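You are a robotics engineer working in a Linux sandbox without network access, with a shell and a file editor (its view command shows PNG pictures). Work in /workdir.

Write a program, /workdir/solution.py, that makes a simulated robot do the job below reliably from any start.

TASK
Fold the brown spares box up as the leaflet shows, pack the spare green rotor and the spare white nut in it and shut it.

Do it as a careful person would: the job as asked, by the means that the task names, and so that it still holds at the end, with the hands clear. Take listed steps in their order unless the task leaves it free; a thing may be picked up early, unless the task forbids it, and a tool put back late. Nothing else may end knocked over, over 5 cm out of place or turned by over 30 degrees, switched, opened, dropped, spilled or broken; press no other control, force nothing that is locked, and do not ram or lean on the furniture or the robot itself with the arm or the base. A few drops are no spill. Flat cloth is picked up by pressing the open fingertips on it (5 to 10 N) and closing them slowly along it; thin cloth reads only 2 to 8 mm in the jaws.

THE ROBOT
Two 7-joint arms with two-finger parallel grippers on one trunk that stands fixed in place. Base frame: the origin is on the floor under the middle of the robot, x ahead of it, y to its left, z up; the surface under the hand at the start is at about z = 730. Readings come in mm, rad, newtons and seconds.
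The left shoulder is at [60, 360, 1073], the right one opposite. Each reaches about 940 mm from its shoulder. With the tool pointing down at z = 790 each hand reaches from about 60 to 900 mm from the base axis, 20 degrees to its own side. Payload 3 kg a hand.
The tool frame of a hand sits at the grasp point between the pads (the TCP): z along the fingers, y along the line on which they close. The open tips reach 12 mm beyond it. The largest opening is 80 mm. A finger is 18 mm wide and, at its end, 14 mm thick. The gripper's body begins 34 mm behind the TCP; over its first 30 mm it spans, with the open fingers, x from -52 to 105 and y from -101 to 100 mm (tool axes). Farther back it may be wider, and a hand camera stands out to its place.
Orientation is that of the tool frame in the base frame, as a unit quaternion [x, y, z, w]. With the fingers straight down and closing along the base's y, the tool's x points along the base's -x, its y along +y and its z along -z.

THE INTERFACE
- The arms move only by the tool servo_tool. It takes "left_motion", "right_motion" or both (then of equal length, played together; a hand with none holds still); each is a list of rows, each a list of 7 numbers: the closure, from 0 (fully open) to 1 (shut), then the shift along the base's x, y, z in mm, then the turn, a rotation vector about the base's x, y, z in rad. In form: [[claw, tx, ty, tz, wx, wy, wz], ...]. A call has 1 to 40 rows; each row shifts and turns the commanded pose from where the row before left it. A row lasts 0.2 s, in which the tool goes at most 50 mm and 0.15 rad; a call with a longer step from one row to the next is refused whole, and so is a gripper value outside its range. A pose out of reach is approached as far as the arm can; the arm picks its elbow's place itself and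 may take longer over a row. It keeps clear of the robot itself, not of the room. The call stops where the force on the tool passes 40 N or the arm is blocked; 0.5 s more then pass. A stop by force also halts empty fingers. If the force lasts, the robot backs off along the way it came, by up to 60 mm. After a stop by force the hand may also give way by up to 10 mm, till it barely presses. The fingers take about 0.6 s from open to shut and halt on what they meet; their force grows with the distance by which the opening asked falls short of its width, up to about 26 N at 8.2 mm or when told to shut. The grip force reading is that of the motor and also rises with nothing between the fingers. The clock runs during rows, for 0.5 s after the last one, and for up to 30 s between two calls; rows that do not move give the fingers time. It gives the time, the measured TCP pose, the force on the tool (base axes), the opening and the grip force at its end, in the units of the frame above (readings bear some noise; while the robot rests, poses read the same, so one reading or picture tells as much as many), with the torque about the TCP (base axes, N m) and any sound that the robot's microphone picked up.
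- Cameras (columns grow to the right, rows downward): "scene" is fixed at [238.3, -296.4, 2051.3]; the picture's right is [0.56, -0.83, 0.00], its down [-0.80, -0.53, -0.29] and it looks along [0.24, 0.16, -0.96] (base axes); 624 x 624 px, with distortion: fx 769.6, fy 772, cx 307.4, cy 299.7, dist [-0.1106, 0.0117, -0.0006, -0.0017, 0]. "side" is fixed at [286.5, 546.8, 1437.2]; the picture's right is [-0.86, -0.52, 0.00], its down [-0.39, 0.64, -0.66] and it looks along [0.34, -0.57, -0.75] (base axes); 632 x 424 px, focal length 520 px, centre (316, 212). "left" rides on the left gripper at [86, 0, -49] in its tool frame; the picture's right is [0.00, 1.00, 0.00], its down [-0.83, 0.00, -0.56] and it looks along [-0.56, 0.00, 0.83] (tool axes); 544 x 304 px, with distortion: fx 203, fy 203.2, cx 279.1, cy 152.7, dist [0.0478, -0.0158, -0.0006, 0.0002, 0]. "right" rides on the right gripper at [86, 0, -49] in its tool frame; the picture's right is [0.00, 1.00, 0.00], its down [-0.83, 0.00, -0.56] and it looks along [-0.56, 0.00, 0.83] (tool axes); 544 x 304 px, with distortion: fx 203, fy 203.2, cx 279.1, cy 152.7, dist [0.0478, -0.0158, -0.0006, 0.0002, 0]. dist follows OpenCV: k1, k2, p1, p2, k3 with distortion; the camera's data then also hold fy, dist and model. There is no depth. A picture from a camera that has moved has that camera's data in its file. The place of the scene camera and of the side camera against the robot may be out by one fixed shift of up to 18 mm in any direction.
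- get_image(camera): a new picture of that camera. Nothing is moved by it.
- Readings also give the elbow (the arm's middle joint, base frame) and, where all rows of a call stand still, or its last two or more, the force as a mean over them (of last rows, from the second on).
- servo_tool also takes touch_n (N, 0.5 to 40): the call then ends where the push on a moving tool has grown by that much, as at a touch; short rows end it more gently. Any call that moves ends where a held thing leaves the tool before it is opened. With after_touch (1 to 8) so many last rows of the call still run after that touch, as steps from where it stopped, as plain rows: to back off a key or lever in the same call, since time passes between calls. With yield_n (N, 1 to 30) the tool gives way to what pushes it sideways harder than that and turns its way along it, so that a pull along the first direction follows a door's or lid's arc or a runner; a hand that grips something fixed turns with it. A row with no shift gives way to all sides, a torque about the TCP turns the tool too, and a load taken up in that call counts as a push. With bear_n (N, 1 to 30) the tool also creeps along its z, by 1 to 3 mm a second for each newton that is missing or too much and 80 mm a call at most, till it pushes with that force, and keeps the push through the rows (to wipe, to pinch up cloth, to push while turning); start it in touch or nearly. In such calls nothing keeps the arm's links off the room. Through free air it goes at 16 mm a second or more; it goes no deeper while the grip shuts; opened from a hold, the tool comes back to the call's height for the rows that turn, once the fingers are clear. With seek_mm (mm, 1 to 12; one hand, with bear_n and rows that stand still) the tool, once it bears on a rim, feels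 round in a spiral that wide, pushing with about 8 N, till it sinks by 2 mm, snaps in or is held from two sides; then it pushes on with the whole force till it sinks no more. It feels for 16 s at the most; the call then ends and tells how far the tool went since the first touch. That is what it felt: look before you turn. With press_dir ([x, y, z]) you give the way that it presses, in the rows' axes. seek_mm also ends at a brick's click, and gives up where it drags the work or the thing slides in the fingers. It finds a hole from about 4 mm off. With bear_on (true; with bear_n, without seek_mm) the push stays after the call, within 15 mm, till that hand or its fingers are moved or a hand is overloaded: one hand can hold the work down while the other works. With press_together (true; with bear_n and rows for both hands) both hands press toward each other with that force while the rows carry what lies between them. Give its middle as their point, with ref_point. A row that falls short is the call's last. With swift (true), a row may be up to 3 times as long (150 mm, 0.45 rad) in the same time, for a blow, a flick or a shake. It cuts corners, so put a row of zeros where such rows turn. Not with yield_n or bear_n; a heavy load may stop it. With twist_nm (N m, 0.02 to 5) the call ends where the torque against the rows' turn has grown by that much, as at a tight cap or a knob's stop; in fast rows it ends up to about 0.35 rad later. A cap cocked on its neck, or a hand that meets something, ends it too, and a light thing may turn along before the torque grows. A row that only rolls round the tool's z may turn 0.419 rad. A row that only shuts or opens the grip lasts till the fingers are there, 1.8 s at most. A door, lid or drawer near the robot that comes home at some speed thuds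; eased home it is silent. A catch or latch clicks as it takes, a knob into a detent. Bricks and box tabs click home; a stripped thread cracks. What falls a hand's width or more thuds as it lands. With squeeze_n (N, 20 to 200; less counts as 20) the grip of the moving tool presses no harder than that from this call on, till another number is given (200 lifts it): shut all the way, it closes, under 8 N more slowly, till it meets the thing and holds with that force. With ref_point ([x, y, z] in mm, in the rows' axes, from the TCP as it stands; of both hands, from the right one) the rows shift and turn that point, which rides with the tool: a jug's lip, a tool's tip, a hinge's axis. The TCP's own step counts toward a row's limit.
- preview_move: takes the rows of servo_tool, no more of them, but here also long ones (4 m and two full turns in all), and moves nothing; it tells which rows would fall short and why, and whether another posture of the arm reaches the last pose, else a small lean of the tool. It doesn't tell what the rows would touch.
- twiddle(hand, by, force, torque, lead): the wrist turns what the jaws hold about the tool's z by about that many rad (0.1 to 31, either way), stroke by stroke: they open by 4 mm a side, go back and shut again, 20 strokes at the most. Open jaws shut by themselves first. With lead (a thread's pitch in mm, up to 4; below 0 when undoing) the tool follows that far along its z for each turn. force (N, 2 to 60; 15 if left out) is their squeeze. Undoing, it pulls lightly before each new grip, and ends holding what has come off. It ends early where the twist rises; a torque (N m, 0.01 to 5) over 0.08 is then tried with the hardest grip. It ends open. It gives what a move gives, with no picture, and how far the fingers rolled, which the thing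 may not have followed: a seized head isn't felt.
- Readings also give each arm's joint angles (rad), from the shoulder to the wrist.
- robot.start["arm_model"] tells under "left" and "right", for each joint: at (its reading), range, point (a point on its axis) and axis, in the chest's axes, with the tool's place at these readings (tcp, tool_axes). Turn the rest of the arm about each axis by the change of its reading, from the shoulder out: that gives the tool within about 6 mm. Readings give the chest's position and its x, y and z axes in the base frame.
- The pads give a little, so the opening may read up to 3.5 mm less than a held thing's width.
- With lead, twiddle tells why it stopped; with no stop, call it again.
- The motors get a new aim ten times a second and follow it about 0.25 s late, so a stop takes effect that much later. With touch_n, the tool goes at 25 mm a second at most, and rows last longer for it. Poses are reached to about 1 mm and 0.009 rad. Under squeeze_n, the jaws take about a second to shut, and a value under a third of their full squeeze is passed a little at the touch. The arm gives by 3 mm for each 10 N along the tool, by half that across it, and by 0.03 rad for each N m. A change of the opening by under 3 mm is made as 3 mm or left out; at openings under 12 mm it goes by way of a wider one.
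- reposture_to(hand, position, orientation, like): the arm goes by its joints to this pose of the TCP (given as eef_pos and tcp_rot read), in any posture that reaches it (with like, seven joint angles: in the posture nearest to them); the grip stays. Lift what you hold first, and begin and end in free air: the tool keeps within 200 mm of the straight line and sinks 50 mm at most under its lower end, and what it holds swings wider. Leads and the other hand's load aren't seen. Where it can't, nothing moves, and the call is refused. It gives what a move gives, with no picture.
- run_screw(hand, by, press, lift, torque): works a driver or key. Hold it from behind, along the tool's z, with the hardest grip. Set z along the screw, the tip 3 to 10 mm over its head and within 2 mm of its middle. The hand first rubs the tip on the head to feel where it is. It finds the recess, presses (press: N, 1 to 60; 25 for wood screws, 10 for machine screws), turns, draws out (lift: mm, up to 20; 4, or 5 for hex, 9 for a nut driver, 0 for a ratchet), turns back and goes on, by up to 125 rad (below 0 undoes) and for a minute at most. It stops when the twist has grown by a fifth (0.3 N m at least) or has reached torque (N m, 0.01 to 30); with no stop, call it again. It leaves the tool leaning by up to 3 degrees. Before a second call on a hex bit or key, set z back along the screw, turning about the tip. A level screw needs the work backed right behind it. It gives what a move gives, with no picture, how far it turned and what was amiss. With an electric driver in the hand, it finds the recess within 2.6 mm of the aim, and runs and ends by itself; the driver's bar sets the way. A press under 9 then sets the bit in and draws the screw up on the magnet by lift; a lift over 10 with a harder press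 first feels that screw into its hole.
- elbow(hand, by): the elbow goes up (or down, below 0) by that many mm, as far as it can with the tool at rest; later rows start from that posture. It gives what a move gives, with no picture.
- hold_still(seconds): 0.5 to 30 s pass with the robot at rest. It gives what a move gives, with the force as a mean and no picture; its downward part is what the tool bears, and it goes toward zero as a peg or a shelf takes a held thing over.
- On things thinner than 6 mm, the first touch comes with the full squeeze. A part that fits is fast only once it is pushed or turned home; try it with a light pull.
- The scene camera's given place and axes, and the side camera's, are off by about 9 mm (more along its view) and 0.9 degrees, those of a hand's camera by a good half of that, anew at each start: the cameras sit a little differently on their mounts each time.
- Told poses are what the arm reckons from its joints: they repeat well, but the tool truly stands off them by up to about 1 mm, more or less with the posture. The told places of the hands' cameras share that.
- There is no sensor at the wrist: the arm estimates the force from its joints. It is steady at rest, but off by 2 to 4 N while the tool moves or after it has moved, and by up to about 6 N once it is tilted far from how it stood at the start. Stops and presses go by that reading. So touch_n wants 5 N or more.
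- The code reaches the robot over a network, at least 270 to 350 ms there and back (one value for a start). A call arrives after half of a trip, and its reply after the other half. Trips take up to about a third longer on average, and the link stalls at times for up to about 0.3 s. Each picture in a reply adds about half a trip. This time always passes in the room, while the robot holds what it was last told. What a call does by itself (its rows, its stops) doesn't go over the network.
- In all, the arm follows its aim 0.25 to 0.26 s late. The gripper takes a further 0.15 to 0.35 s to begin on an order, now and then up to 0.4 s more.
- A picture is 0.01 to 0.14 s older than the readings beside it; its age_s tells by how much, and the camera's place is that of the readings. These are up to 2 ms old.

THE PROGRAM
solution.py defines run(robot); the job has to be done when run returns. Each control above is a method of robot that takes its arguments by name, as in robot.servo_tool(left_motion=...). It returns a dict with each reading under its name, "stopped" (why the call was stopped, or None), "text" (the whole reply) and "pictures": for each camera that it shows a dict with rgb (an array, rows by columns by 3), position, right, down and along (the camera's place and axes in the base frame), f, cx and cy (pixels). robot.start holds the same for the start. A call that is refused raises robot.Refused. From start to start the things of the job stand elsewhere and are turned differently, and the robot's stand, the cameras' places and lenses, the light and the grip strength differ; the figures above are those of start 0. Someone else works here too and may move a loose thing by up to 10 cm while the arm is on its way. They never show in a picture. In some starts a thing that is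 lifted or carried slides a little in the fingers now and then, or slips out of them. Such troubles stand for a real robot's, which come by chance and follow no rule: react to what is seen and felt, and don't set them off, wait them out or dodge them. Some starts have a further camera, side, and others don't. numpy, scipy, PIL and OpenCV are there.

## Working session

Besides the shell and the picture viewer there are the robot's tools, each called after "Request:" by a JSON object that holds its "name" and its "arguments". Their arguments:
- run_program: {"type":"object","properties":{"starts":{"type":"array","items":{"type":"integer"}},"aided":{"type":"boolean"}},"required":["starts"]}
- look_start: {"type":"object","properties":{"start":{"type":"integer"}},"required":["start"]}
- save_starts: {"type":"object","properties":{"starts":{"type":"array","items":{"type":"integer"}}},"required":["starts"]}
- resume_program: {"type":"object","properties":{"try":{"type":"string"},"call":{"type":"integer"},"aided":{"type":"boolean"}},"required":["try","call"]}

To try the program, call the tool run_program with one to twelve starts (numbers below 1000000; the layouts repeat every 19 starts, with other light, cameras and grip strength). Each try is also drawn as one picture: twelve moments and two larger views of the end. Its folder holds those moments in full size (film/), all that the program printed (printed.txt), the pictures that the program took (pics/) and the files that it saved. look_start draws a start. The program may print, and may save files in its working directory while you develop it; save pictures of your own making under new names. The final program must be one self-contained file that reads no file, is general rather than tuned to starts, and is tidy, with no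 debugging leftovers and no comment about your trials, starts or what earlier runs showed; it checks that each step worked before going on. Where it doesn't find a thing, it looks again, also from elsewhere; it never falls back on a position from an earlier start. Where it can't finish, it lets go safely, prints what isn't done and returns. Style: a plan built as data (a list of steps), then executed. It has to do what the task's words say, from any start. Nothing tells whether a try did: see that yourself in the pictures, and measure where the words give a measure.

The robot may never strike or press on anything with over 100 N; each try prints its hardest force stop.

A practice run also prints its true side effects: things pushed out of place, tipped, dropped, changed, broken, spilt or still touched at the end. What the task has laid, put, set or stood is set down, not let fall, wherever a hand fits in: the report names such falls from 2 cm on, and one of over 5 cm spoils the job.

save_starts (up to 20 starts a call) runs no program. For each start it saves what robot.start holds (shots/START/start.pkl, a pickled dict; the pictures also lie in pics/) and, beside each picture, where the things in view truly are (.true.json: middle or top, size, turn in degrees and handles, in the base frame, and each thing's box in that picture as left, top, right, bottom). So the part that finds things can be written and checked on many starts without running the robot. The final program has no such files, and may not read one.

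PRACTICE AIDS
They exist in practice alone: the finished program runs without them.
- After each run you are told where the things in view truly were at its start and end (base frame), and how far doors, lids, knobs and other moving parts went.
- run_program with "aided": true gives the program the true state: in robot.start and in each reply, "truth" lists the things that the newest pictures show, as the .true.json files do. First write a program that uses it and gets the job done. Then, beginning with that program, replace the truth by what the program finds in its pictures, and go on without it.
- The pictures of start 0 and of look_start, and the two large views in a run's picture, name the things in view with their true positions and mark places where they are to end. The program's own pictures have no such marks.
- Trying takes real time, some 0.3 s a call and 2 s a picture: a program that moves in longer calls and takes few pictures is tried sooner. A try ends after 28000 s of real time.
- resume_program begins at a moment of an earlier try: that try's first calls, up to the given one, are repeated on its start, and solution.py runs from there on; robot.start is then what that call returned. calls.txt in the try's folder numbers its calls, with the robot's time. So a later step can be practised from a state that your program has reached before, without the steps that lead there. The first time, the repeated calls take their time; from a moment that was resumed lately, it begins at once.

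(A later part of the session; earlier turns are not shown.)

Request:
{"name": "run_program", "arguments": {"starts": [90,91,92,93,94,95]}}

```text
start 90: the program ran to its end; ended at 684 s after 297 calls; force stops 0; side effects: none; picture: runs/146_start90/film.png
truly, at the start (base frame, mm): brown spares box middle [500.0, 12.0, 731.0], turned -13.0 degrees; spare green rotor middle [583.0, -353.0, 746.0], turned -113.0 degrees; brown spares box inside top [501.0, 14.0, 733.0], turned -13.0 degrees; spare white nut middle [530.0, -273.0, 743.0], turned -143.0 degrees; brown spares box right lid wing middle [659.0, 206.0, 731.0], turned to 0.0 degrees (shut 90.0, open 0.0); brown spares box right back ear middle [643.0, 94.0, 731.0], turned to 0.0 degrees (shut 90.0, open 0.0); brown spares box lid middle [551.0, 228.0, 731.0], turned to 0.0 degrees (shut 90.0, open 0.0); brown spares box back wall middle [526.0, 122.0, 731.0], turned to -0.0 degrees (shut 90.0, open 0.0); brown spares box right side middle [618.0, -15.0, 731.0], turned to 0.0 degrees (shut 90.0, open 0.0); brown spares box lid flap middle [574.0, 328.0, 731.0], turned to 0.0 degrees (shut 90.0, open 0.0); grey tray middle [567.0, -322.0, 735.0], turned -143.0 degrees; brown spares box inner wall middle [462.0, -151.0, 731.0], turned to 0.0 degrees (shut 90.0, open 0.0); brown spares box left lid wing middle [443.0, 256.0, 731.0], turned to 0.0 degrees (shut 90.0, open 0.0); brown spares box wall top middle [468.0, -125.0, 731.0], turned to -0.0 degrees (shut 90.0, open 0.0); brown spares box left back ear middle [409.0, 149.0, 731.0], turned to 0.0 degrees (shut 90.0, open 0.0); spares box leaflet middle [900.0, -10.0, 863.0], turned -98.0 degrees
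truly, at the end (base frame, mm): brown spares box middle [538.0, 44.0, 731.0], turned -2.0 degrees; spare green rotor middle [512.0, 41.0, 745.0], turned -79.0 degrees; brown spares box inside top [538.0, 46.0, 733.0], turned -2.0 degrees; spare white nut middle [594.0, 45.0, 742.0], turned -136.0 degrees; brown spares box wall top middle [534.0, -42.0, 780.0], turned to 89.7 degrees (shut 90.0, open 0.0); brown spares box front wall middle [534.0, -45.0, 756.0], turned to 89.4 degrees (shut 90.0, open 0.0); brown spares box inner wall middle [534.0, -38.0, 756.0], turned to 89.5 degrees (shut 90.0, open 0.0); brown spares box lid flap middle [535.0, -34.0, 755.0], turned to 87.0 degrees (shut 90.0, open 0.0); brown spares box right front ear middle [602.0, -45.0, 756.0], turned to 89.6 degrees (shut 90.0, open 0.0); brown spares box left front ear middle [467.0, -39.0, 756.0], turned to 89.6 degrees (shut 90.0, open 0.0); brown spares box lid middle [538.0, 50.0, 777.0], turned to 92.9 degrees (shut 90.0, open 0.0); brown spares box right lid wing middle [630.0, 44.0, 758.0], turned to 90.7 degrees (shut 90.0, open 0.0); brown spares box right side middle [634.0, 40.0, 756.0], turned to 89.4 degrees (shut 90.0, open 0.0); brown spares box left lid wing middle [446.0, 51.0, 758.0], turned to 90.8 degrees (shut 90.0, open 0.0); brown spares box left side middle [441.0, 48.0, 756.0], turned to 89.4 degrees (shut 90.0, open 0.0); brown spares box back wall middle [541.0, 133.0, 756.0], turned to 88.8 degrees (shut 90.0, open 0.0)
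truly, parts that move: brown spares box right lid wing turns from 90 (shut) to 0 (open) degrees: 0 at the start, 0 to 172 on the way, 90.7 at the end; brown spares box right back ear turns from 90 (shut) to 0 (open) degrees: 0 at the start, -77.7 to 170 on the way, 90 at the end; brown spares box lid turns from 90 (shut) to 0 (open) degrees: 0 at the start, -1.3 to 92.9 on the way, 92.9 at the end; brown spares box back wall turns from 90 (shut) to 0 (open) degrees: -0 at the start, -0.2 to 90.5 on the way, 88.8 at the end; brown spares box right side turns from 90 (shut) to 0 (open) degrees: 0 at the start, 0 to 160.8 on the way, 89.4 at the end; brown spares box lid flap turns from 90 (shut) to 0 (open) degrees: 0 at the start, 0 to 132.1 on the way, 87 at the end; brown spares box inner wall turns from 90 (shut) to 0 (open) degrees: 0 at the start, -0.8 to 121.3 on the way, 89.5 at the end; brown spares box left lid wing turns from 90 (shut) to 0 (open) degrees: 0 at the start, 0 to 172 on the way, 90.8 at the end
The box is folded, packed and shut.

start 91: the program ran to its end; ended at 736 s after 314 calls; force stops 0; side effects: none; picture: runs/146_start91/film.png
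truly, at the start (base frame, mm): brown spares box middle [593.0, -70.0, 731.0], turned -13.0 degrees; spare green rotor middle [511.0, -347.0, 746.0], turned -64.0 degrees; brown spares box inside top [594.0, -68.0, 733.0], turned -13.0 degrees; spare white nut middle [417.0, -334.0, 743.0], turned -94.0 degrees; brown spares box lid middle [641.0, 146.0, 731.0], turned to 0.0 degrees (shut 90.0, open 0.0); brown spares box back wall middle [618.0, 40.0, 731.0], turned to -0.0 degrees (shut 90.0, open 0.0); grey tray middle [478.0, -338.0, 735.0], turned -94.0 degrees; brown spares box left lid wing middle [534.0, 173.0, 731.0], turned to 0.0 degrees (shut 90.0, open 0.0); brown spares box left back ear middle [500.0, 66.0, 731.0], turned to 0.0 degrees (shut 90.0, open 0.0); brown spares box right lid wing middle [750.0, 125.0, 731.0], turned to 0.0 degrees (shut 90.0, open 0.0); brown spares box right back ear middle [735.0, 14.0, 731.0], turned to 0.0 degrees (shut 90.0, open 0.0); brown spares box lid flap middle [664.0, 247.0, 731.0], turned to 0.0 degrees (shut 90.0, open 0.0); brown spares box inner wall middle [557.0, -234.0, 731.0], turned to -0.0 degrees (shut 90.0, open 0.0); brown spares box left side middle [475.0, -44.0, 731.0], turned to 0.0 degrees (shut 90.0, open 0.0); brown spares box wall top middle [563.0, -207.0, 731.0], turned to -0.0 degrees (shut 90.0, open 0.0); brown spares box right side middle [711.0, -96.0, 731.0], turned to 0.0 degrees (shut 90.0, open 0.0)
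truly, at the end (base frame, mm): brown spares box middle [530.0, 24.0, 731.0], turned -2.0 degrees; spare green rotor middle [508.0, 22.0, 745.0], turned -33.0 degrees; brown spares box inside top [530.0, 26.0, 733.0], turned -2.0 degrees; spare white nut middle [588.0, 24.0, 742.0], turned -50.0 degrees; brown spares box wall top middle [527.0, -62.0, 779.0], turned to 91.4 degrees (shut 90.0, open 0.0); brown spares box front wall middle [527.0, -65.0, 756.0], turned to 89.4 degrees (shut 90.0, open 0.0); brown spares box inner wall middle [528.0, -58.0, 756.0], turned to 87.7 degrees (shut 90.0, open 0.0); brown spares box lid flap middle [528.0, -54.0, 754.0], turned to 85.6 degrees (shut 90.0, open 0.0); brown spares box right front ear middle [595.0, -64.0, 756.0], turned to 89.6 degrees (shut 90.0, open 0.0); brown spares box left front ear middle [460.0, -60.0, 756.0], turned to 89.6 degrees (shut 90.0, open 0.0); brown spares box lid middle [530.0, 31.0, 776.0], turned to 94.2 degrees (shut 90.0, open 0.0); brown spares box right lid wing middle [622.0, 25.0, 758.0], turned to 90.9 degrees (shut 90.0, open 0.0); brown spares box right side middle [627.0, 21.0, 756.0], turned to 89.9 degrees (shut 90.0, open 0.0); brown spares box left lid wing middle [439.0, 31.0, 758.0], turned to 91.3 degrees (shut 90.0, open 0.0); brown spares box left side middle [434.0, 27.0, 756.0], turned to 89.9 degrees (shut 90.0, open 0.0); brown spares box back wall middle [533.0, 114.0, 756.0], turned to 88.0 degrees (shut 90.0, open 0.0)
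truly, parts that move: brown spares box lid turns from 90 (shut) to 0 (open) degrees: 0 at the start, -1.2 to 94.2 on the way, 94.2 at the end; brown spares box back wall turns from 90 (shut) to 0 (open) degrees: -0 at the start, -0.2 to 90.5 on the way, 88 at the end; brown spares box left lid wing turns from 90 (shut) to 0 (open) degrees: 0 at the start, 0 to 172 on the way, 91.3 at the end; brown spares box left back ear turns from 90 (shut) to 0 (open) degrees: 0 at the start, -78.9 to 168.8 on the way, 89.5 at the end; brown spares box right lid wing turns from 90 (shut) to 0 (open) degrees: 0 at the start, 0 to 172 on the way, 90.9 at the end; brown spares box right back ear turns from 90 (shut) to 0 (open) degrees: 0 at the start, -77.5 to 167.4 on the way, 89.5 at the end; brown spares box lid flap turns from 90 (shut) to 0 (open) degrees: 0 at the start, 0 to 130.8 on the way, 85.6 at the end; brown spares box inner wall turns from 90 (shut) to 0 (open) degrees: -0 at the start, -1.2 to 102.2 on the way, 87.7 at the end
While trying to fold the back wall: stopped in row 7 (left hand): the held thing left the tool; the commanded pose is now the measured one
The box is folded, packed and shut.

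start 92: the program ran to its end; ended at 747 s after 318 calls; force stops 0; side effects: none; picture: runs/146_start92/film.png
truly, at the start (base frame, mm): brown spares box middle [474.0, 76.0, 731.0], turned 14.0 degrees; spare green rotor middle [504.0, -333.0, 746.0], turned -25.0 degrees; brown spares box inside top [474.0, 78.0, 733.0], turned 14.0 degrees; spare white nut middle [422.0, -383.0, 743.0], turned -55.0 degrees; grey tray middle [473.0, -348.0, 735.0], turned -55.0 degrees; brown spares box front wall middle [502.0, -34.0, 731.0], turned to -0.0 degrees (shut 90.0, open 0.0); brown spares box right side middle [591.0, 106.0, 731.0], turned to 0.0 degrees (shut 90.0, open 0.0); brown spares box back wall middle [446.0, 186.0, 731.0], turned to -0.0 degrees (shut 90.0, open 0.0); brown spares box left side middle [357.0, 46.0, 731.0], turned to 0.0 degrees (shut 90.0, open 0.0); brown spares box wall top middle [508.0, -60.0, 731.0], turned to -0.0 degrees (shut 90.0, open 0.0); brown spares box right front ear middle [619.0, -6.0, 731.0], turned to -0.0 degrees (shut 90.0, open 0.0); brown spares box inner wall middle [515.0, -86.0, 731.0], turned to -0.0 degrees (shut 90.0, open 0.0); brown spares box left front ear middle [385.0, -65.0, 731.0], turned to -0.0 degrees (shut 90.0, open 0.0); brown spares box right back ear middle [563.0, 215.0, 731.0], turned to 0.0 degrees (shut 90.0, open 0.0); brown spares box left back ear middle [330.0, 156.0, 731.0], turned to 0.0 degrees (shut 90.0, open 0.0); brown spares box lid middle [420.0, 291.0, 731.0], turned to 0.0 degrees (shut 90.0, open 0.0)
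truly, at the end (base frame, mm): brown spares box middle [533.0, 8.0, 731.0], turned -2.0 degrees; spare green rotor middle [512.0, 11.0, 745.0], turned 0.0 degrees; brown spares box inside top [533.0, 10.0, 733.0], turned -2.0 degrees; spare white nut middle [590.0, 10.0, 742.0], turned -6.0 degrees; brown spares box wall top middle [531.0, -78.0, 780.0], turned to 90.6 degrees (shut 90.0, open 0.0); brown spares box front wall middle [531.0, -81.0, 756.0], turned to 89.4 degrees (shut 90.0, open 0.0); brown spares box inner wall middle [531.0, -74.0, 756.0], turned to 88.6 degrees (shut 90.0, open 0.0); brown spares box lid flap middle [531.0, -70.0, 753.0], turned to 85.9 degrees (shut 90.0, open 0.0); brown spares box right front ear middle [598.0, -80.0, 756.0], turned to 89.6 degrees (shut 90.0, open 0.0); brown spares box left front ear middle [464.0, -76.0, 756.0], turned to 89.6 degrees (shut 90.0, open 0.0); brown spares box lid middle [534.0, 15.0, 776.0], turned to 93.9 degrees (shut 90.0, open 0.0); brown spares box right lid wing middle [625.0, 9.0, 757.0], turned to 91.1 degrees (shut 90.0, open 0.0); brown spares box right side middle [630.0, 5.0, 756.0], turned to 89.9 degrees (shut 90.0, open 0.0); brown spares box left lid wing middle [442.0, 15.0, 757.0], turned to 91.3 degrees (shut 90.0, open 0.0); brown spares box left side middle [437.0, 11.0, 756.0], turned to 89.9 degrees (shut 90.0, open 0.0); brown spares box back wall middle [536.0, 98.0, 756.0], turned to 88.3 degrees (shut 90.0, open 0.0)
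truly, parts that move: brown spares box front wall turns from 90 (shut) to 0 (open) degrees: -0 at the start, -0 to 91.4 on the way, 89.4 at the end; brown spares box right side turns from 90 (shut) to 0 (open) degrees: 0 at the start, 0 to 160.9 on the way, 89.9 at the end; brown spares box back wall turns from 90 (shut) to 0 (open) degrees: -0 at the start, -0.2 to 90.5 on the way, 88.3 at the end; brown spares box left side turns from 90 (shut) to 0 (open) degrees: 0 at the start, 0 to 161.6 on the way, 89.9 at the end; brown spares box wall top turns from 90 (shut) to 0 (open) degrees: -0 at the start, -0.9 to 91.5 on the way, 90.6 at the end; brown spares box right front ear turns from 90 (shut) to 0 (open) degrees: -0 at the start, -78.1 to 164.8 on the way, 89.6 at the end; brown spares box inner wall turns from 90 (shut) to 0 (open) degrees: -0 at the start, -1.4 to 104 on the way, 88.6 at the end; brown spares box left front ear turns from 90 (shut) to 0 (open) degrees: -0 at the start, -78.9 to 170.6 on the way, 89.6 at the end
The box is folded, packed and shut.

start 93: the program ran to its end; ended at 742 s after 316 calls; force stops 0; side effects: none; picture: runs/146_start93/film.png
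truly, at the start (base frame, mm): brown spares box middle [509.0, 45.0, 731.0], turned -10.0 degrees; spare green rotor middle [492.0, -372.0, 746.0], turned -103.0 degrees; brown spares box inside top [510.0, 47.0, 733.0], turned -10.0 degrees; spare white nut middle [426.0, -303.0, 743.0], turned -133.0 degrees; brown spares box back wall middle [528.0, 157.0, 731.0], turned to -0.0 degrees (shut 90.0, open 0.0); grey tray middle [471.0, -345.0, 735.0], turned -133.0 degrees; brown spares box left back ear middle [410.0, 177.0, 731.0], turned to 0.0 degrees (shut 90.0, open 0.0); brown spares box left side middle [390.0, 66.0, 731.0], turned to 0.0 degrees (shut 90.0, open 0.0); brown spares box lid middle [547.0, 264.0, 731.0], turned to 0.0 degrees (shut 90.0, open 0.0); brown spares box right back ear middle [647.0, 136.0, 731.0], turned to 0.0 degrees (shut 90.0, open 0.0); brown spares box left lid wing middle [438.0, 285.0, 731.0], turned to 0.0 degrees (shut 90.0, open 0.0); brown spares box right side middle [628.0, 25.0, 731.0], turned to 0.0 degrees (shut 90.0, open 0.0); brown spares box right lid wing middle [656.0, 248.0, 731.0], turned to 0.0 degrees (shut 90.0, open 0.0); brown spares box front wall middle [490.0, -66.0, 731.0], turned to -0.0 degrees (shut 90.0, open 0.0); brown spares box inner wall middle [481.0, -120.0, 731.0], turned to -0.0 degrees (shut 90.0, open 0.0); brown spares box left front ear middle [371.0, -48.0, 731.0], turned to -0.0 degrees (shut 90.0, open 0.0)
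truly, at the end (base frame, mm): brown spares box middle [534.0, 8.0, 731.0], turned -1.0 degrees; spare green rotor middle [510.0, 7.0, 745.0], turned -60.0 degrees; brown spares box inside top [534.0, 10.0, 733.0], turned -1.0 degrees; spare white nut middle [589.0, 13.0, 742.0], turned -116.0 degrees; brown spares box wall top middle [533.0, -78.0, 779.0], turned to 91.2 degrees (shut 90.0, open 0.0); brown spares box front wall middle [533.0, -81.0, 756.0], turned to 89.4 degrees (shut 90.0, open 0.0); brown spares box inner wall middle [533.0, -74.0, 756.0], turned to 87.9 degrees (shut 90.0, open 0.0); brown spares box lid flap middle [533.0, -69.0, 753.0], turned to 85.0 degrees (shut 90.0, open 0.0); brown spares box right front ear middle [600.0, -79.0, 755.0], turned to 89.6 degrees (shut 90.0, open 0.0); brown spares box left front ear middle [465.0, -77.0, 755.0], turned to 89.6 degrees (shut 90.0, open 0.0); brown spares box lid middle [534.0, 15.0, 776.0], turned to 94.7 degrees (shut 90.0, open 0.0); brown spares box right lid wing middle [625.0, 12.0, 757.0], turned to 91.3 degrees (shut 90.0, open 0.0); brown spares box right side middle [630.0, 7.0, 756.0], turned to 90.2 degrees (shut 90.0, open 0.0); brown spares box left lid wing middle [442.0, 14.0, 757.0], turned to 90.9 degrees (shut 90.0, open 0.0); brown spares box left side middle [437.0, 9.0, 756.0], turned to 90.2 degrees (shut 90.0, open 0.0); brown spares box back wall middle [535.0, 98.0, 756.0], turned to 87.5 degrees (shut 90.0, open 0.0)
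truly, parts that move: brown spares box back wall turns from 90 (shut) to 0 (open) degrees: -0 at the start, -0.3 to 90.5 on the way, 87.5 at the end; brown spares box left back ear turns from 90 (shut) to 0 (open) degrees: 0 at the start, -78.9 to 169 on the way, 89.4 at the end; brown spares box left side turns from 90 (shut) to 0 (open) degrees: 0 at the start, 0 to 161.5 on the way, 90.2 at the end; brown spares box lid turns from 90 (shut) to 0 (open) degrees: 0 at the start, -1.3 to 94.7 on the way, 94.7 at the end; brown spares box right back ear turns from 90 (shut) to 0 (open) degrees: 0 at the start, -77.8 to 166.9 on the way, 89.4 at the end; brown spares box left lid wing turns from 90 (shut) to 0 (open) degrees: 0 at the start, 0 to 172 on the way, 90.9 at the end; brown spares box right side turns from 90 (shut) to 0 (open) degrees: 0 at the start, 0 to 160.8 on the way, 90.2 at the end; brown spares box right lid wing turns from 90 (shut) to 0 (open) degrees: 0 at the start, 0 to 172 on the way, 91.3 at the end
The box is folded, packed and shut.

start 94: the program ran to its end; ended at 692 s after 294 calls; force stops 0; side effects: none; picture: runs/146_start94/film.png
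truly, at the start (base frame, mm): brown spares box middle [582.0, -29.0, 731.0], turned 32.0 degrees; spare green rotor middle [496.0, -350.0, 746.0], turned 123.0 degrees; brown spares box inside top [581.0, -27.0, 733.0], turned 32.0 degrees; spare white nut middle [592.0, -351.0, 743.0], turned 93.0 degrees; brown spares box back wall middle [521.0, 67.0, 731.0], turned to -0.0 degrees (shut 90.0, open 0.0); grey tray middle [530.0, -354.0, 735.0], turned 93.0 degrees; brown spares box left side middle [480.0, -93.0, 731.0], turned to 0.0 degrees (shut 90.0, open 0.0); brown spares box right side middle [684.0, 36.0, 731.0], turned to 0.0 degrees (shut 90.0, open 0.0); brown spares box front wall middle [642.0, -125.0, 731.0], turned to -0.0 degrees (shut 90.0, open 0.0); brown spares box left back ear middle [420.0, 3.0, 731.0], turned to 0.0 degrees (shut 90.0, open 0.0); brown spares box right back ear middle [624.0, 131.0, 731.0], turned to 0.0 degrees (shut 90.0, open 0.0); brown spares box wall top middle [657.0, -148.0, 731.0], turned to -0.0 degrees (shut 90.0, open 0.0); brown spares box left front ear middle [541.0, -190.0, 731.0], turned to -0.0 degrees (shut 90.0, open 0.0); brown spares box right front ear middle [745.0, -62.0, 731.0], turned to -0.0 degrees (shut 90.0, open 0.0); brown spares box inner wall middle [671.0, -171.0, 731.0], turned to -0.0 degrees (shut 90.0, open 0.0); brown spares box lid middle [464.0, 159.0, 731.0], turned to 0.0 degrees (shut 90.0, open 0.0)
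truly, at the end (base frame, mm): brown spares box middle [533.0, -2.0, 731.0], turned -2.0 degrees; brown spares box inside top [533.0, 0.0, 733.0], turned -2.0 degrees; brown spares box wall top middle [529.0, -88.0, 779.0], turned to 90.7 degrees (shut 90.0, open 0.0); brown spares box front wall middle [529.0, -91.0, 756.0], turned to 89.4 degrees (shut 90.0, open 0.0); brown spares box inner wall middle [529.0, -84.0, 756.0], turned to 88.5 degrees (shut 90.0, open 0.0); brown spares box lid flap middle [529.0, -80.0, 753.0], turned to 85.3 degrees (shut 90.0, open 0.0); brown spares box right front ear middle [597.0, -91.0, 756.0], turned to 89.6 degrees (shut 90.0, open 0.0); brown spares box left front ear middle [462.0, -85.0, 756.0], turned to 89.6 degrees (shut 90.0, open 0.0); brown spares box lid middle [533.0, 5.0, 776.0], turned to 94.5 degrees (shut 90.0, open 0.0); brown spares box right lid wing middle [624.0, -2.0, 757.0], turned to 91.0 degrees (shut 90.0, open 0.0); brown spares box right side middle [629.0, -6.0, 756.0], turned to 89.6 degrees (shut 90.0, open 0.0); brown spares box left lid wing middle [441.0, 6.0, 757.0], turned to 91.0 degrees (shut 90.0, open 0.0); brown spares box left side middle [436.0, 2.0, 756.0], turned to 89.6 degrees (shut 90.0, open 0.0); brown spares box back wall middle [536.0, 88.0, 756.0], turned to 87.8 degrees (shut 90.0, open 0.0); brown spares box right back ear middle [606.0, 81.0, 756.0], turned to 89.4 degrees (shut 90.0, open 0.0); brown spares box left back ear middle [467.0, 87.0, 756.0], turned to 89.4 degrees (shut 90.0, open 0.0)
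truly, parts that move: brown spares box back wall turns from 90 (shut) to 0 (open) degrees: -0 at the start, -0.2 to 90.5 on the way, 87.8 at the end; brown spares box left side turns from 90 (shut) to 0 (open) degrees: 0 at the start, 0 to 161.6 on the way, 89.6 at the end; brown spares box right side turns from 90 (shut) to 0 (open) degrees: 0 at the start, 0 to 160.8 on the way, 89.6 at the end; brown spares box front wall turns from 90 (shut) to 0 (open) degrees: -0 at the start, -0 to 91.5 on the way, 89.4 at the end; brown spares box left back ear turns from 90 (shut) to 0 (open) degrees: 0 at the start, -78.9 to 168.2 on the way, 89.4 at the end; brown spares box right back ear turns from 90 (shut) to 0 (open) degrees: 0 at the start, -77.6 to 167.7 on the way, 89.4 at the end; brown spares box wall top turns from 90 (shut) to 0 (open) degrees: -0 at the start, -0.9 to 90.8 on the way, 90.7 at the end; brown spares box left front ear turns from 90 (shut) to 0 (open) degrees: -0 at the start, -78.9 to 169 on the way, 89.6 at the end
The box is folded, packed and shut.

start 95: the program ran to its end; ended at 700 s after 295 calls; force stops 0; side effects: none; picture: runs/146_start95/film.png
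truly, at the start (base frame, mm): brown spares box middle [541.0, -29.0, 731.0], turned -7.0 degrees; spare green rotor middle [562.0, -396.0, 746.0], turned -139.0 degrees; brown spares box inside top [541.0, -28.0, 733.0], turned -7.0 degrees; spare white nut middle [550.0, -301.0, 743.0], turned -169.0 degrees; brown spares box back wall middle [554.0, 83.0, 731.0], turned to -0.0 degrees (shut 90.0, open 0.0); brown spares box left side middle [421.0, -15.0, 731.0], turned to 0.0 degrees (shut 90.0, open 0.0); brown spares box left back ear middle [435.0, 97.0, 731.0], turned to 0.0 degrees (shut 90.0, open 0.0); brown spares box right side middle [661.0, -44.0, 731.0], turned to 0.0 degrees (shut 90.0, open 0.0); brown spares box front wall middle [528.0, -142.0, 731.0], turned to -0.0 degrees (shut 90.0, open 0.0); brown spares box right back ear middle [674.0, 68.0, 731.0], turned to 0.0 degrees (shut 90.0, open 0.0); brown spares box wall top middle [524.0, -169.0, 731.0], turned to -0.0 degrees (shut 90.0, open 0.0); brown spares box left front ear middle [408.0, -129.0, 731.0], turned to -0.0 degrees (shut 90.0, open 0.0); grey tray middle [562.0, -362.0, 735.0], turned -169.0 degrees; brown spares box lid middle [567.0, 190.0, 731.0], turned to 0.0 degrees (shut 90.0, open 0.0); brown spares box inner wall middle [521.0, -196.0, 731.0], turned to 0.0 degrees (shut 90.0, open 0.0); brown spares box right front ear middle [647.0, -158.0, 731.0], turned to -0.0 degrees (shut 90.0, open 0.0)
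truly, at the end (base frame, mm): brown spares box middle [532.0, 8.0, 731.0], turned -2.0 degrees; spare green rotor middle [504.0, 1.0, 745.0], turned -89.0 degrees; brown spares box inside top [533.0, 9.0, 733.0], turned -2.0 degrees; spare white nut middle [589.0, 4.0, 742.0], turned -153.0 degrees; brown spares box wall top middle [529.0, -78.0, 779.0], turned to 90.8 degrees (shut 90.0, open 0.0); brown spares box front wall middle [529.0, -82.0, 756.0], turned to 89.4 degrees (shut 90.0, open 0.0); brown spares box inner wall middle [529.0, -75.0, 756.0], turned to 88.4 degrees (shut 90.0, open 0.0); brown spares box lid flap middle [530.0, -70.0, 754.0], turned to 86.3 degrees (shut 90.0, open 0.0); brown spares box right front ear middle [597.0, -81.0, 756.0], turned to 89.6 degrees (shut 90.0, open 0.0); brown spares box left front ear middle [462.0, -76.0, 756.0], turned to 89.6 degrees (shut 90.0, open 0.0); brown spares box lid middle [533.0, 14.0, 776.0], turned to 93.6 degrees (shut 90.0, open 0.0); brown spares box right lid wing middle [624.0, 8.0, 758.0], turned to 91.2 degrees (shut 90.0, open 0.0); brown spares box right side middle [629.0, 4.0, 756.0], turned to 89.5 degrees (shut 90.0, open 0.0); brown spares box left lid wing middle [441.0, 15.0, 758.0], turned to 91.3 degrees (shut 90.0, open 0.0); brown spares box left side middle [436.0, 11.0, 756.0], turned to 89.5 degrees (shut 90.0, open 0.0); brown spares box back wall middle [536.0, 97.0, 756.0], turned to 88.5 degrees (shut 90.0, open 0.0)
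truly, parts that move: brown spares box back wall turns from 90 (shut) to 0 (open) degrees: -0 at the start, -0.2 to 90.5 on the way, 88.5 at the end; brown spares box left side turns from 90 (shut) to 0 (open) degrees: 0 at the start, 0 to 161.5 on the way, 89.5 at the end; brown spares box left back ear turns from 90 (shut) to 0 (open) degrees: 0 at the start, -78.9 to 169.6 on the way, 90.4 at the end; brown spares box right side turns from 90 (shut) to 0 (open) degrees: 0 at the start, 0 to 160.8 on the way, 89.5 at the end; brown spares box front wall turns from 90 (shut) to 0 (open) degrees: -0 at the start, -0 to 91.4 on the way, 89.4 at the end; brown spares box right back ear turns from 90 (shut) to 0 (open) degrees: 0 at the start, -77.5 to 166.4 on the way, 90.4 at the end; brown spares box wall top turns from 90 (shut) to 0 (open) degrees: -0 at the start, -0.8 to 90.8 on the way, 90.8 at the end; brown spares box left front ear turns from 90 (shut) to 0 (open) degrees: -0 at the start, -78.9 to 167.4 on the way, 89.6 at the end
The box is folded, packed and shut.
```

View /workdir/runs/146_start94/film.png

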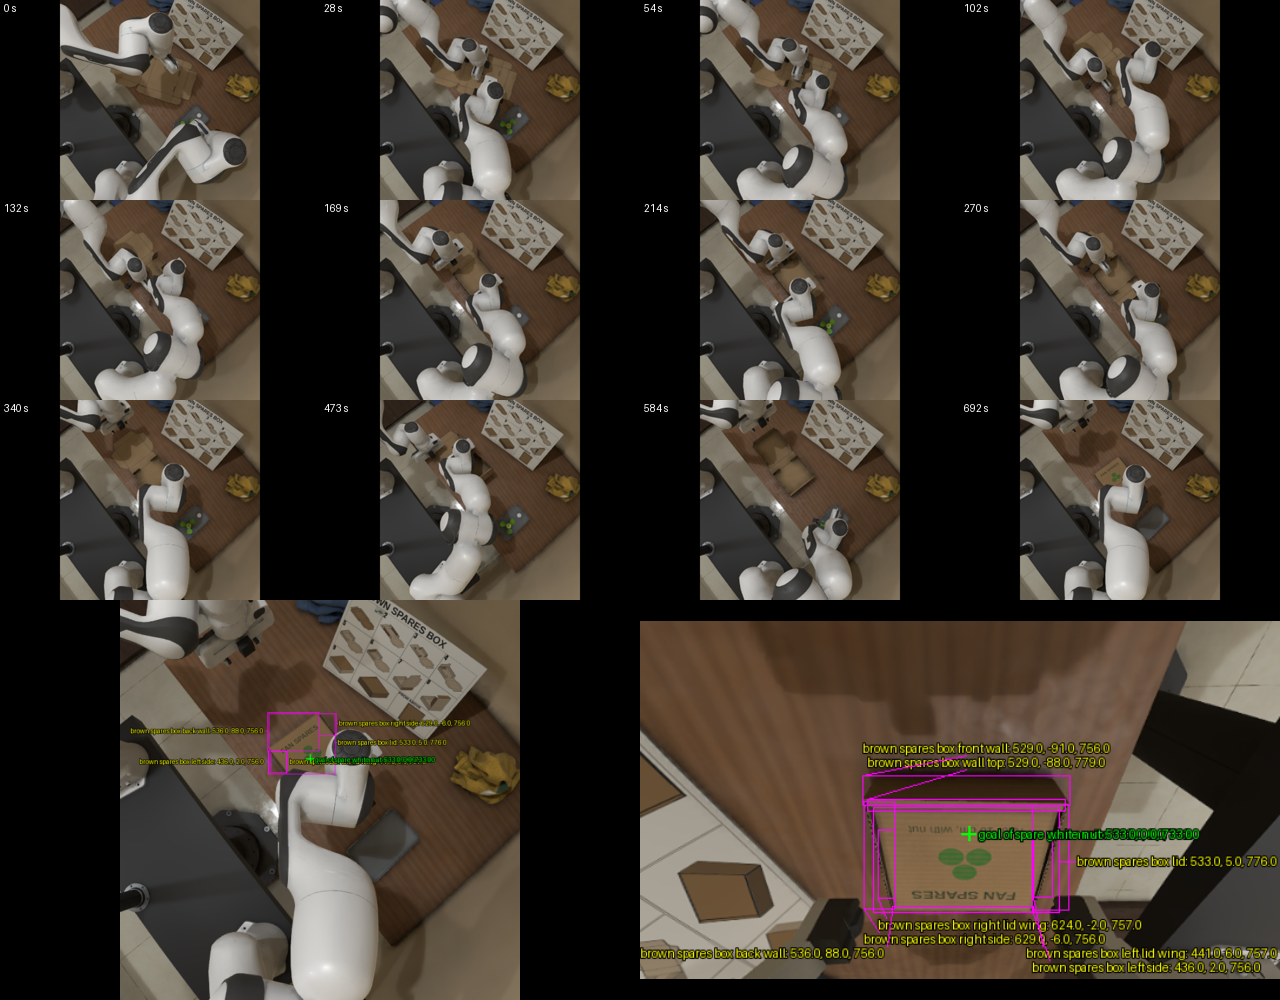

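```bash
cd /workdir && ls runs/146_start94/ runs/146_start94/film && ls runs/146_start94/pics | tail -30 && sed -n 430,860p solution.py
```

```text
runs/146_start94/:
calls.txt
film
film.png
pics
printed.txt
solution.py

runs/146_start94/film:
00_0s.png
01_28s.png
02_54s.png
03_102s.png
04_132s.png
05_169s.png
06_214s.png
07_270s.png
08_340s.png
09_473s.png
10_584s.png
11_692s.png
231_right.json
231_right.png
256_left.json
256_left.png
257_right.json
257_right.png
281_left.json
281_left.png
282_right.json
282_right.png
284_right.json
284_right.png
286_right.json
286_right.png
300_left.json
300_left.png
301_right.json
301_right.png
303_right.json
303_right.png
305_right.json
305_right.png
319_left.json
319_left.png
320_right.json
320_right.png
340_left.json
340_left.png
341_right.json
341_right.png
        return Edges(pixels, normals, seen * lengths, strength)

    def card_covered(self, box):
        """The pixels of card that the box covers, less those of anything else."""
        covered = np.zeros(self.card.shape, 'u1')
        for panel, spin, shift in zip(PANELS.values(), *box.frames()):
            corners = self.project(np.array(panel.outline) @ spin[:, :2].T + shift)
            cv2.fillPoly(covered, [np.round(8 * corners).astype('i4')], 1, shift=3)
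        return float(self.evidence[covered > 0].sum())


def table_grid(xs, ys, z=TABLE_Z):
    return np.stack(np.meshgrid(xs, ys, [z], indexing='ij'), -1)[:, :, 0]


def card_colour(views):
    """The commonest warm colour in the middle of the table: card is far more even than wood."""
    grid = table_grid(np.arange(420, 660, 4), np.arange(-120, 300, 4))
    red, yellow, clear = np.hstack([[view.read(image, view.project(grid)).ravel()
                                     for image in (view.red, view.yellow, view.clear)] for view in views])
    middles = np.arange(0, 0.6, 0.005)
    counts = np.histogram2d(red, yellow, 2 * [np.append(middles, 0.6) - 0.0025], weights=clear)[0]
    peak = np.unravel_index(cv2.GaussianBlur(counts, (0, 0), 1.5).argmax(), counts.shape)
    return middles[list(peak)]


def match_area(views, box):
    """Shift and turn the box, in ever finer steps, till its panels cover most card and least of all else."""
    def covered(trial):
        return sum(view.card_covered(trial) for view in views)

    evidence = [cv2.GaussianBlur(view.evidence, (0, 0), 2) for view in views]
    for step, count in ((16, 10), (6, 3)):
        steps, best = step * np.arange(-count, count + 1), []
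        shifts = table_grid(steps, steps, 0).reshape(-1, 1, 3)
        for yaw in steps / 4:
            points = box.moved(0, 0, yaw).place(RIM.point - 6 * RIM.out)[::3] + shifts
            scores = sum(view.read(image, view.project(points)).sum(1) for view, image in zip(views, evidence))
            best.append((scores.max(), *shifts[scores.argmax(), 0, :2], yaw))
        box = max(box, box.moved(*max(best)[1:]), key=covered)
    for move in 2 * ((3, 0, 0), (0, 3, 0), (0, 0, 0.7)):
        box = max((box.moved(*count * np.array(move)) for count in range(-10, 11)), key=covered)
    return box


def match_edges(views, box, reaches, mounts=()):
    """Draw the box's rim onto the nearest edges; the camera mounts given are corrected along with it."""
    def trial(view, change):
        for index, mount in enumerate(mounts):
            if mount is view.mount:
                return mount + change[3 + 6 * index:9 + 6 * index]
        return view.mount

    def misfit(change):
        moved, gaps = box.moved(*change[:3]), []
        for view, (found, normals, weights) in zip(views, matches):
            pixels = view.project(moved.place(RIM.point, view.eye), trial(view, change))
            gaps.append(weights * np.sum((pixels - found) * normals, 1))
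        priors = [(mount + change[3 + 6 * index:9 + 6 * index]) / MOUNT_SPREAD for index, mount in enumerate(mounts)]
        return np.concatenate([np.arctan(np.concatenate(gaps)), *priors])

    for reach in reaches:
        matches, offsets = [], np.arange(-reach, reach + 1)
        for view in views:
            pixels, normals, weights, strength = view.edges(box, reach)
            liking = (strength * (1 - 0.5 * (offsets / reach) ** 2) + 1e-6) ** 8
            near = liking * (abs(offsets - offsets[liking.argmax(1), None]) <= 1)
            found = pixels + normals * (near @ offsets / near.sum(1))[:, None]
            matches.append((found, normals, np.sqrt(weights) * np.clip(strength.max(1) - 0.2, 0, 1) * 2 / reach))
        change = least_squares(misfit, np.zeros(3 + 6 * len(mounts)), max_nfev=6).x
        box = box.moved(*change[:3])
        for index, mount in enumerate(mounts):
            mount += change[3 + 6 * index:9 + 6 * index]
    return box


def support(views, box):
    """How well the box explains the pictures: its rim lies on edges and its panels on card."""
    total = 0
    for view in views:
        edges = view.edges(box, 1)
        strength = np.minimum((edges.strength * (0.7, 1, 0.7)).max(1), 1)
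        total += edges.weights @ (strength - 0.4) + AREA_WEIGHT * view.card_covered(box)
    return total


def match_folds(views, box, names, turns):
    """Try these turns on each fold in turn; a panel is also turned with the next one kept in its heading."""
    moves = [{name: 1} for name in names]
    moves += [{parent: 1, name: -1} for name in names for parent in names
              if PANELS[name].parent == parent and PANELS[name].outward == PANELS[parent].outward]
    for move in moves:
        trials = [(box.folded({name: box.angles[name] + sign * by for name, sign in move.items()}), abs(by))
                  for by in turns]
        box = max((trial for trial in trials if all(map(trial[0].possible, move))),
                  key=lambda trial: support(views, trial[0]) - 0.01 * trial[1])[0]
    return box


def fit_box(views, box, expected):
    """Fit the box from its folds as they were and as they should be now, and take the better fit."""
    fits = []
    for guess in (box, box.folded(expected))[:1 + bool(expected)]:
        guess = match_edges(views, match_area(views, guess), (8, 4))
        for turns in (range(-120, 121, 5), range(-24, 25, 4), range(-4, 5)):
            guess = match_edges(views, match_folds(views, guess, expected, turns), (3,))
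        fits.append(guess)
    return max(fits, key=lambda fit: support(views, fit))


def fit_quality(views, box):
    """The share of the rim that lies on an edge, or 0 if little of it is in view."""
    edges = [view.edges(box, 2) for view in views]
    weights, strength = np.hstack([(edge.weights, edge.strength.max(1)) for edge in edges])
    return weights @ (strength > 0.45) / max(weights.sum(), 60)


def ring(image, radius):
    """For each pixel, twelve values on a circle round it."""
    return np.array([np.roll(image, (round(radius * cos(a)), round(radius * sin(a))), (0, 1))
                     for a in range(0, 360, 30)])


def rotor_likeness(view, pixels):
    """A dark hole with green all round it."""
    green = view.read(((view.red < -0.15) & (view.yellow > 0.25)).astype('f4'), pixels)
    shade = view.read(view.shade, pixels)
    hole = np.clip(np.median(ring(shade, 8), 0) - shade, 0, 1)
    return cv2.GaussianBlur(ring(green, 10).min(0) * hole, (0, 0), 1.2) / 0.2


def nut_likeness(view, pixels):
    """A small colourless disc that is lighter than all round it."""
    plain = view.read(((abs(view.red + 0.16) < 0.12) & (view.yellow < -0.1)).astype('f4'), pixels)
    blue, clear = view.read(view.shade - view.yellow, pixels), view.read(view.clear, pixels)
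    inner = ring(blue, 8)
    contrast = np.clip(inner.min(0) - ring(blue, 20), 0, 0.7).mean(0)
    alone = np.clip(5 * (inner.mean(0) - ring(cv2.dilate(blue, np.ones((9, 9))), 25).max(0)), 0, 1)
    score = ring(plain, 6).mean(0) * ring(clear, 20).min(0) * np.minimum(contrast, alone)
    return cv2.GaussianBlur(score, (0, 0), 2) / 0.3


def spot(view, likeness, middle, reach):
    """The likeliest place within so many mm (x, y) of the middle and at its height, if it is likely at all."""
    xs, ys = (np.arange(centre - half - 30, centre + half + 30) for centre, half in zip(middle, reach))
    grid = table_grid(xs, ys, middle[2])
    scores = likeness(view, view.project(grid))[30:-30, 30:-30]
    return grid[30:-30, 30:-30].reshape(-1, 3)[scores.argmax()] if scores.max() > 1 else None


class Eyes:
    """The hand cameras, what has been learnt about their mounts and colours, and a map of what is in the way."""

    CELL, CORNER = 4, np.array([100, -500])

    def __init__(self, arms):
        self.arms = arms
        self.mounts, self.colours, self.depths = {}, {}, None

    def view(self, hand, picture=None):
        return View(picture or self.arms.picture(hand), self.mounts[hand], self.colours[hand])

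    def calibrate(self, rounds, searched):
        """The flat blank, seen by each hand from two sides, shows how each camera sits on its mount."""
        for hand in HANDS:
            self.mounts[hand] = np.zeros(6)
            self.colours[hand] = card_colour([View(pictures[hand], self.mounts[hand]) for pictures in rounds])
        views = [self.view(hand, pictures[hand]) for pictures in rounds for hand in HANDS]
        box = match_edges(views, match_area(views, searched), (10, 6, 4, 2, 2), list(self.mounts.values()))
        self.chart(views)
        return box if min(fit_quality(views[:2], box), fit_quality(views[2:], box)) > GOOD_FIT else None

    def chart(self, views):
        """How deep each place lies in something that is neither table nor card; below 0, how far clear of it."""
        grid = table_grid(*[corner + self.CELL * np.arange(320) for corner in self.CORNER])
        blocked = np.any([view.read(view.clear * (1 - view.brown), view.project(grid)) > 0.5 for view in views], 0)
        blocked = cv2.morphologyEx(blocked.astype('u1'), cv2.MORPH_OPEN, np.ones((3, 3)))
        inside, outside = (cv2.distanceTransform(image, cv2.DIST_L2, 3) for image in (blocked, 1 - blocked))
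        self.depths = self.CELL * (inside - outside)

    def crowding(self, room, box):
        """By how many mm a step would be short of room or of reach with the box here; below 0, what it has to spare."""
        cells = np.clip(np.round((box.to_base(room.points)[:, :2] - self.CORNER) / self.CELL).astype(int), 0, 319)
        overreach = max(room.nearest - box.x, box.x - 612, -35 - box.y, box.y - 120, box.x + 0.6 * box.y - 648)
        return max(self.depths[tuple(cells.T)].max(), overreach)


def room(nearest, *patches):
    """How near to the robot a step can be done, and the patches (u from, u to, v from, v to) it needs free."""
    grids = [table_grid(np.linspace(*patch[:2], 25), np.linspace(*patch[2:], 25), 0) for patch in patches]
    return Room(nearest, np.reshape(grids, (-1, 3)))


# ------------------------------------------------------------------------------------- moves about the box

CRUISE = 125
STIFFNESS = 2.6

# Places to look from, in the base frame: for the blank (with the hand's yaw), and for the spares.
SURVEY = ({'left': (470, 230, 950, 0), 'right': (500, -100, 950, 0)},
          {'left': (520, 320, 960, -90), 'right': (520, -150, 950, 90)})
SURVEY_SHIFTS = ((0, 0), (50, 60), (30, -60))
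SEARCH = ((510, -200, 960), (500, -380, 950), (440, -140, 930), (600, -60, 950))
CLOSE_UPS = ((0, 0, 140), (-40, 0, 160), (0, 40, 150), (20, 20, 120))


def picking(place):
    """The right hand's turn over the spares: the farther to the right, the more its short side is that way."""
    return tool(np.interp(place[1], (-440, -250), (-90, -20)))


class Job:
    """The arms, the eyes and what is known about the box; poses are given in the box frame."""

    def __init__(self, robot):
        self.arms = Arms(robot)
        self.eyes = Eyes(self.arms)
        self.box = self.views = None

    def go(self, hand, *poses, **options):
        self.go_both({hand: poses}, **options)

    def go_both(self, paths, **options):
        self.arms.play({hand: [self.box.carry(pose) for pose in poses] for hand, poses in paths.items()}, **options)

    def in_box_frame(self, pose):
        return Pose(self.box.from_base(pose.position), turn('z', -self.box.yaw) * pose.rotation, pose.opening)

    def aim(self, hand):
        return self.in_box_frame(self.arms.aim[hand])

    def felt(self, hand, at=(0, 0)):
        """Where a place on the finger tips is, by the arm's readings."""
        pose = self.in_box_frame(self.arms.pose(hand))
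        return pose.position + pose.rotation.apply([*at, TIP])

    def hover(self, hand, goal, tuck=0):
        """Go straight up and then across, to above the goal."""
        if self.aim(hand).position[2] < CRUISE - 1:
            self.go(hand, raised(self.aim(hand), CRUISE))
        self.arms.fly(hand, self.box.carry(raised(goal, CRUISE)), tuck)

    def reach(self, hand, goal, tuck=0):
        self.hover(hand, goal, tuck)
        self.go(hand, raised(goal, CRUISE), raised(goal, goal.position[2] + 15), goal)

    def press(self, hand, touching, force, brace=(0, 0)):
        """Aim ever deeper than a pose that about touches, till the hand bears down so hard; tells if it does."""
        idle = self.arms.force(hand)[2]
        inward = self.box.from_base([60, 360 * OUTWARD[hand], TABLE_Z + touching.position[2]]) - touching.position
        give = np.array([*np.multiply(brace, 0.25), -1]) + 0.3 * inward / np.linalg.norm(inward)
        depth, missing = 0.0, force
        while missing > 4 and depth < 16:
            depth += min(missing / STIFFNESS, 10)
            self.go(hand, touching._replace(position=touching.position + depth * give), step=3.5)
            missing = force - (self.arms.force(hand)[2] - idle)
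        return missing < force / 2

    def bear_down(self, hand, point, rotation, opening=80.0, at=(0, 0), force=24.0, brace=(0, 0)):
        """Press the finger tips on the card and leave them there, braced against the push that is to come."""
        borne = self.press(hand, tip(point, rotation, opening, at), force, brace)
        if not borne or abs(self.felt(hand, at)[2] - point[2]) > 6:
            raise Trouble('the card is not where the hand was to hold it')

    def pin(self, hand, point, rotation, opening=80.0, at=(0, 0), tuck=0, **push):
        self.reach(hand, tip(np.add(point, (0, 0, 8)), rotation, opening, at), tuck=tuck)
        self.bear_down(hand, point, rotation, opening, at, **push)

    def take_wall(self, hand, grip, wide):
        self.reach(hand, grip._replace(opening=wide))
        self.go(hand, *pause(grip))
        if not self.arms.holds(hand):
            raise Trouble('the fingers missed the wall')

    def leave_wall(self, hand, grip, wide):
        loose = grip._replace(opening=wide)
        self.go(hand, *pause(loose), raised(loose, 80), step=15)

    def lift_off(self):
        """Lift both hands and part them or, if one arm is in the other's way, take each by itself up and outward."""
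        def above(hand, out, ahead=0):
            pose = raised(self.aim(hand), CRUISE)
            return pose._replace(position=pose.position + (ahead, out * OUTWARD[hand], 0))
        for hand in HANDS:
            if self.arms.holds(hand) and self.aim(hand).opening < 20:
                with suppress(Trouble):
                    self.go(hand, self.aim(hand)._replace(opening=min(self.arms.opening(hand) + 14, 80)))
        try:
            self.go_both({'left': [above('left', 0), above('left', 80)], 'right': pause(above('right', 0), 2)})
        except Trouble:
            for hand in 2 * HANDS:
                with suppress(Trouble):
                    self.go(hand, above(hand, 25, ahead=40 * (self.arms.aim[hand].position[0] < 420)))

    def stand_back(self, lid_up):
        """Lift both hands off and take them to where their cameras see the whole box, and no panel edge-on."""
        self.lift_off()
        places = {'left': (510, 260, 260) if lid_up else (510, 300, 180), 'right': (400, -140, 180)}
        views = {hand: tip((max(0, nearest - self.box.x), v, z), own(hand), 80)
                 for hand, (nearest, v, z) in places.items()}
        for hand in sorted(HANDS, key=lambda h: -OUTWARD[h] * (views[h].position - self.aim(h).position)[1]):
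            self.hover(hand, views[hand])
        self.go_both({hand: pause(views[hand], 2) for hand in HANDS})

    def park_right(self, place):
        self.arms.fly('right', Pose(np.array(place, float), picking(place), 80))

    def pictures_from(self, places, shift):
        for hand, (x, y, z, yaw) in places.items():
            self.arms.fly(hand, Pose(np.array([x + shift[0], y + shift[1], z], float), tool(yaw), 80))
        return {hand: self.arms.picture(hand) for hand in HANDS}

    def survey(self):
        """Find the blank, from other places again if need be."""
        for shift in SURVEY_SHIFTS:
            rounds = [self.pictures_from(places, shift) for places in SURVEY]
            self.box = self.eyes.calibrate(rounds, searched=Box(530, 2 * shift[1], 0))
            if self.box:
                return
        raise Trouble('the flat blank is nowhere to be seen')

    def look(self, expected):
        """Stand back and fit the box to what the hands see; if that fails, look from higher up."""
        for _ in range(2):
            with suppress(Trouble):
                self.stand_back(lid_up=self.box.folded(expected).lid_slope > 15)
                break
        views = [self.eyes.view(hand) for hand in HANDS]
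        for shift in (*SURVEY_SHIFTS, None):
            box = fit_box(views, self.box, expected)
            if fit_quality(views, box) > GOOD_FIT:
                self.box, self.views = box, views
                return
            if shift:
                views = [self.eyes.view(*shot) for shot in self.pictures_from(SURVEY[1], shift).items()]
        raise Trouble('the box is nowhere to be seen')

    def find(self, spare):
        """Look for a spare from high up and then from close by, from one place after another."""
        def seen_from(place, middle, reach):
            self.park_right(place)
            return spot(self.eyes.view('right'), spare.likeness, (*middle[:2], TABLE_Z + spare.seen_at), reach)
        for place in SEARCH:
            seen = seen_from(place, (520, -130), (260, 420))
            for dx, dy, z in CLOSE_UPS if seen is not None else ():
                closer = seen_from((seen[0] + dx, seen[1] + dy, TABLE_Z + z), seen, (110, 110))
                if closer is not None:
                    if np.linalg.norm(closer - seen) < 25:
                        return closer
                    seen = closer
        raise Trouble(f'the {spare.name} is nowhere to be seen')

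    def packed(self, spare):
        seen = spot(self.views[1], spare.likeness, self.box.origin + (0, 0, spare.seen_at), (110, 110))
        return seen is not None and np.all(abs(self.box.from_base(seen)[:2]) < 82)


class Edge:
    """The free edge of a panel, worked by a shut hand; places are (distance out from the crease, height)."""

    def __init__(self, job, hand, crease, outward, length, rotation):
        self.job, self.hand, self.length, self.rotation = job, hand, length, rotation
        self.crease, self.outward = np.array(crease, float), np.array(outward, float)
        self.floor, self.lowest = 0.0, 6.0

    def pose(self, out, z):
        return tip((*(self.crease + out * self.outward), z), self.rotation, at=nose(self.rotation, -self.outward))

    def felt(self):
        place = self.job.felt(self.hand, nose(self.rotation, -self.outward))
        return (place[:2] - self.crease) @ self.outward, place[2]

    def go(self, *places, **options):
        self.job.go(self.hand, *[self.pose(*place) for place in places], **options)

    def engage(self):
        """Feel the card's height, skim the table up to the edge and press on it."""
        length = self.length
        self.job.reach(self.hand, self.pose(length - 22, 9))
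        self.go((length - 22, 0.5), step=3)
        skim = self.felt()[1] - CARD + 0.7
        self.floor = skim + 1.2
        self.go((length - 22, 9), (length + 6, 9), (length + 6, self.floor), step=10)
        for _ in range(3):
            error = self.felt()[1] - skim
            if abs(error) < 0.25:
                break
            self.floor -= error
            self.go((length + 6, self.floor))
        for push in (3, 5, 7, 9):
            self.go((length - push, self.floor + 0.3), step=3)
            if self.felt()[0] > length - push + 1.7:
                break
        return self.felt()[0] - length

    def pry(self, top=40):
        """Lift the flat panel by the friction on its edge, so that it stays a little raised."""
        self.crease = self.crease + self.outward * self.engage()
        length, self.lowest = self.length, self.floor + 0.8
        arc = [(length - 3.6 - 2.5 * sin(a)) * np.array([cos(a), sin(a)]) for a in np.linspace(0, top, 8)]
        self.go(*[(out, self.floor + z) for out, z in arc], step=10)
        self.go((length + 10, length * sin(top)), step=20)

    def lift(self, angle):
        """End up outside a panel that is raised, if it isn't yet."""
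        if angle < 22:
            self.pry()
        else:
            self.job.reach(self.hand, self.pose(self.length + 10, 30))

    def sweep(self, stop, dig, last_step=10):
        """Get behind the raised panel, push it over to this angle and let it come back."""
        length, lowest, reach = self.length, self.lowest, self.length - 7

        def place(a):
            if a <= 85:
                return length * cos(a) + 1.5 * sin(a) - 3.5, max(lowest, length * sin(a) - 5.5)
            return reach * cos(a) - sin(a), 1.5 + reach * sin(a) - 1.5 * cos(a) - dig * max(0, -cos(a))
        self.go((length + 10, 30), (length + 8, lowest + 6), step=20)
        self.go((length + 6, lowest), (length, lowest), *map(place, np.arange(10, stop - 45, 10)), step=10)
        self.go(*map(place, np.linspace(stop - 46, stop, 5)[1:]), step=last_step)
        self.go(*map(place, np.arange(stop, 88, -15)), (15, length - 3), (15, length + 30), step=14)


# ---------------------------------------------------------------------------------------------- the steps

def near_side_hands(box):
    """The hand that reaches the near side without crossing the other arm, and the other one."""
    return HANDS if box.yaw < 8 else HANDS[::-1]
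```

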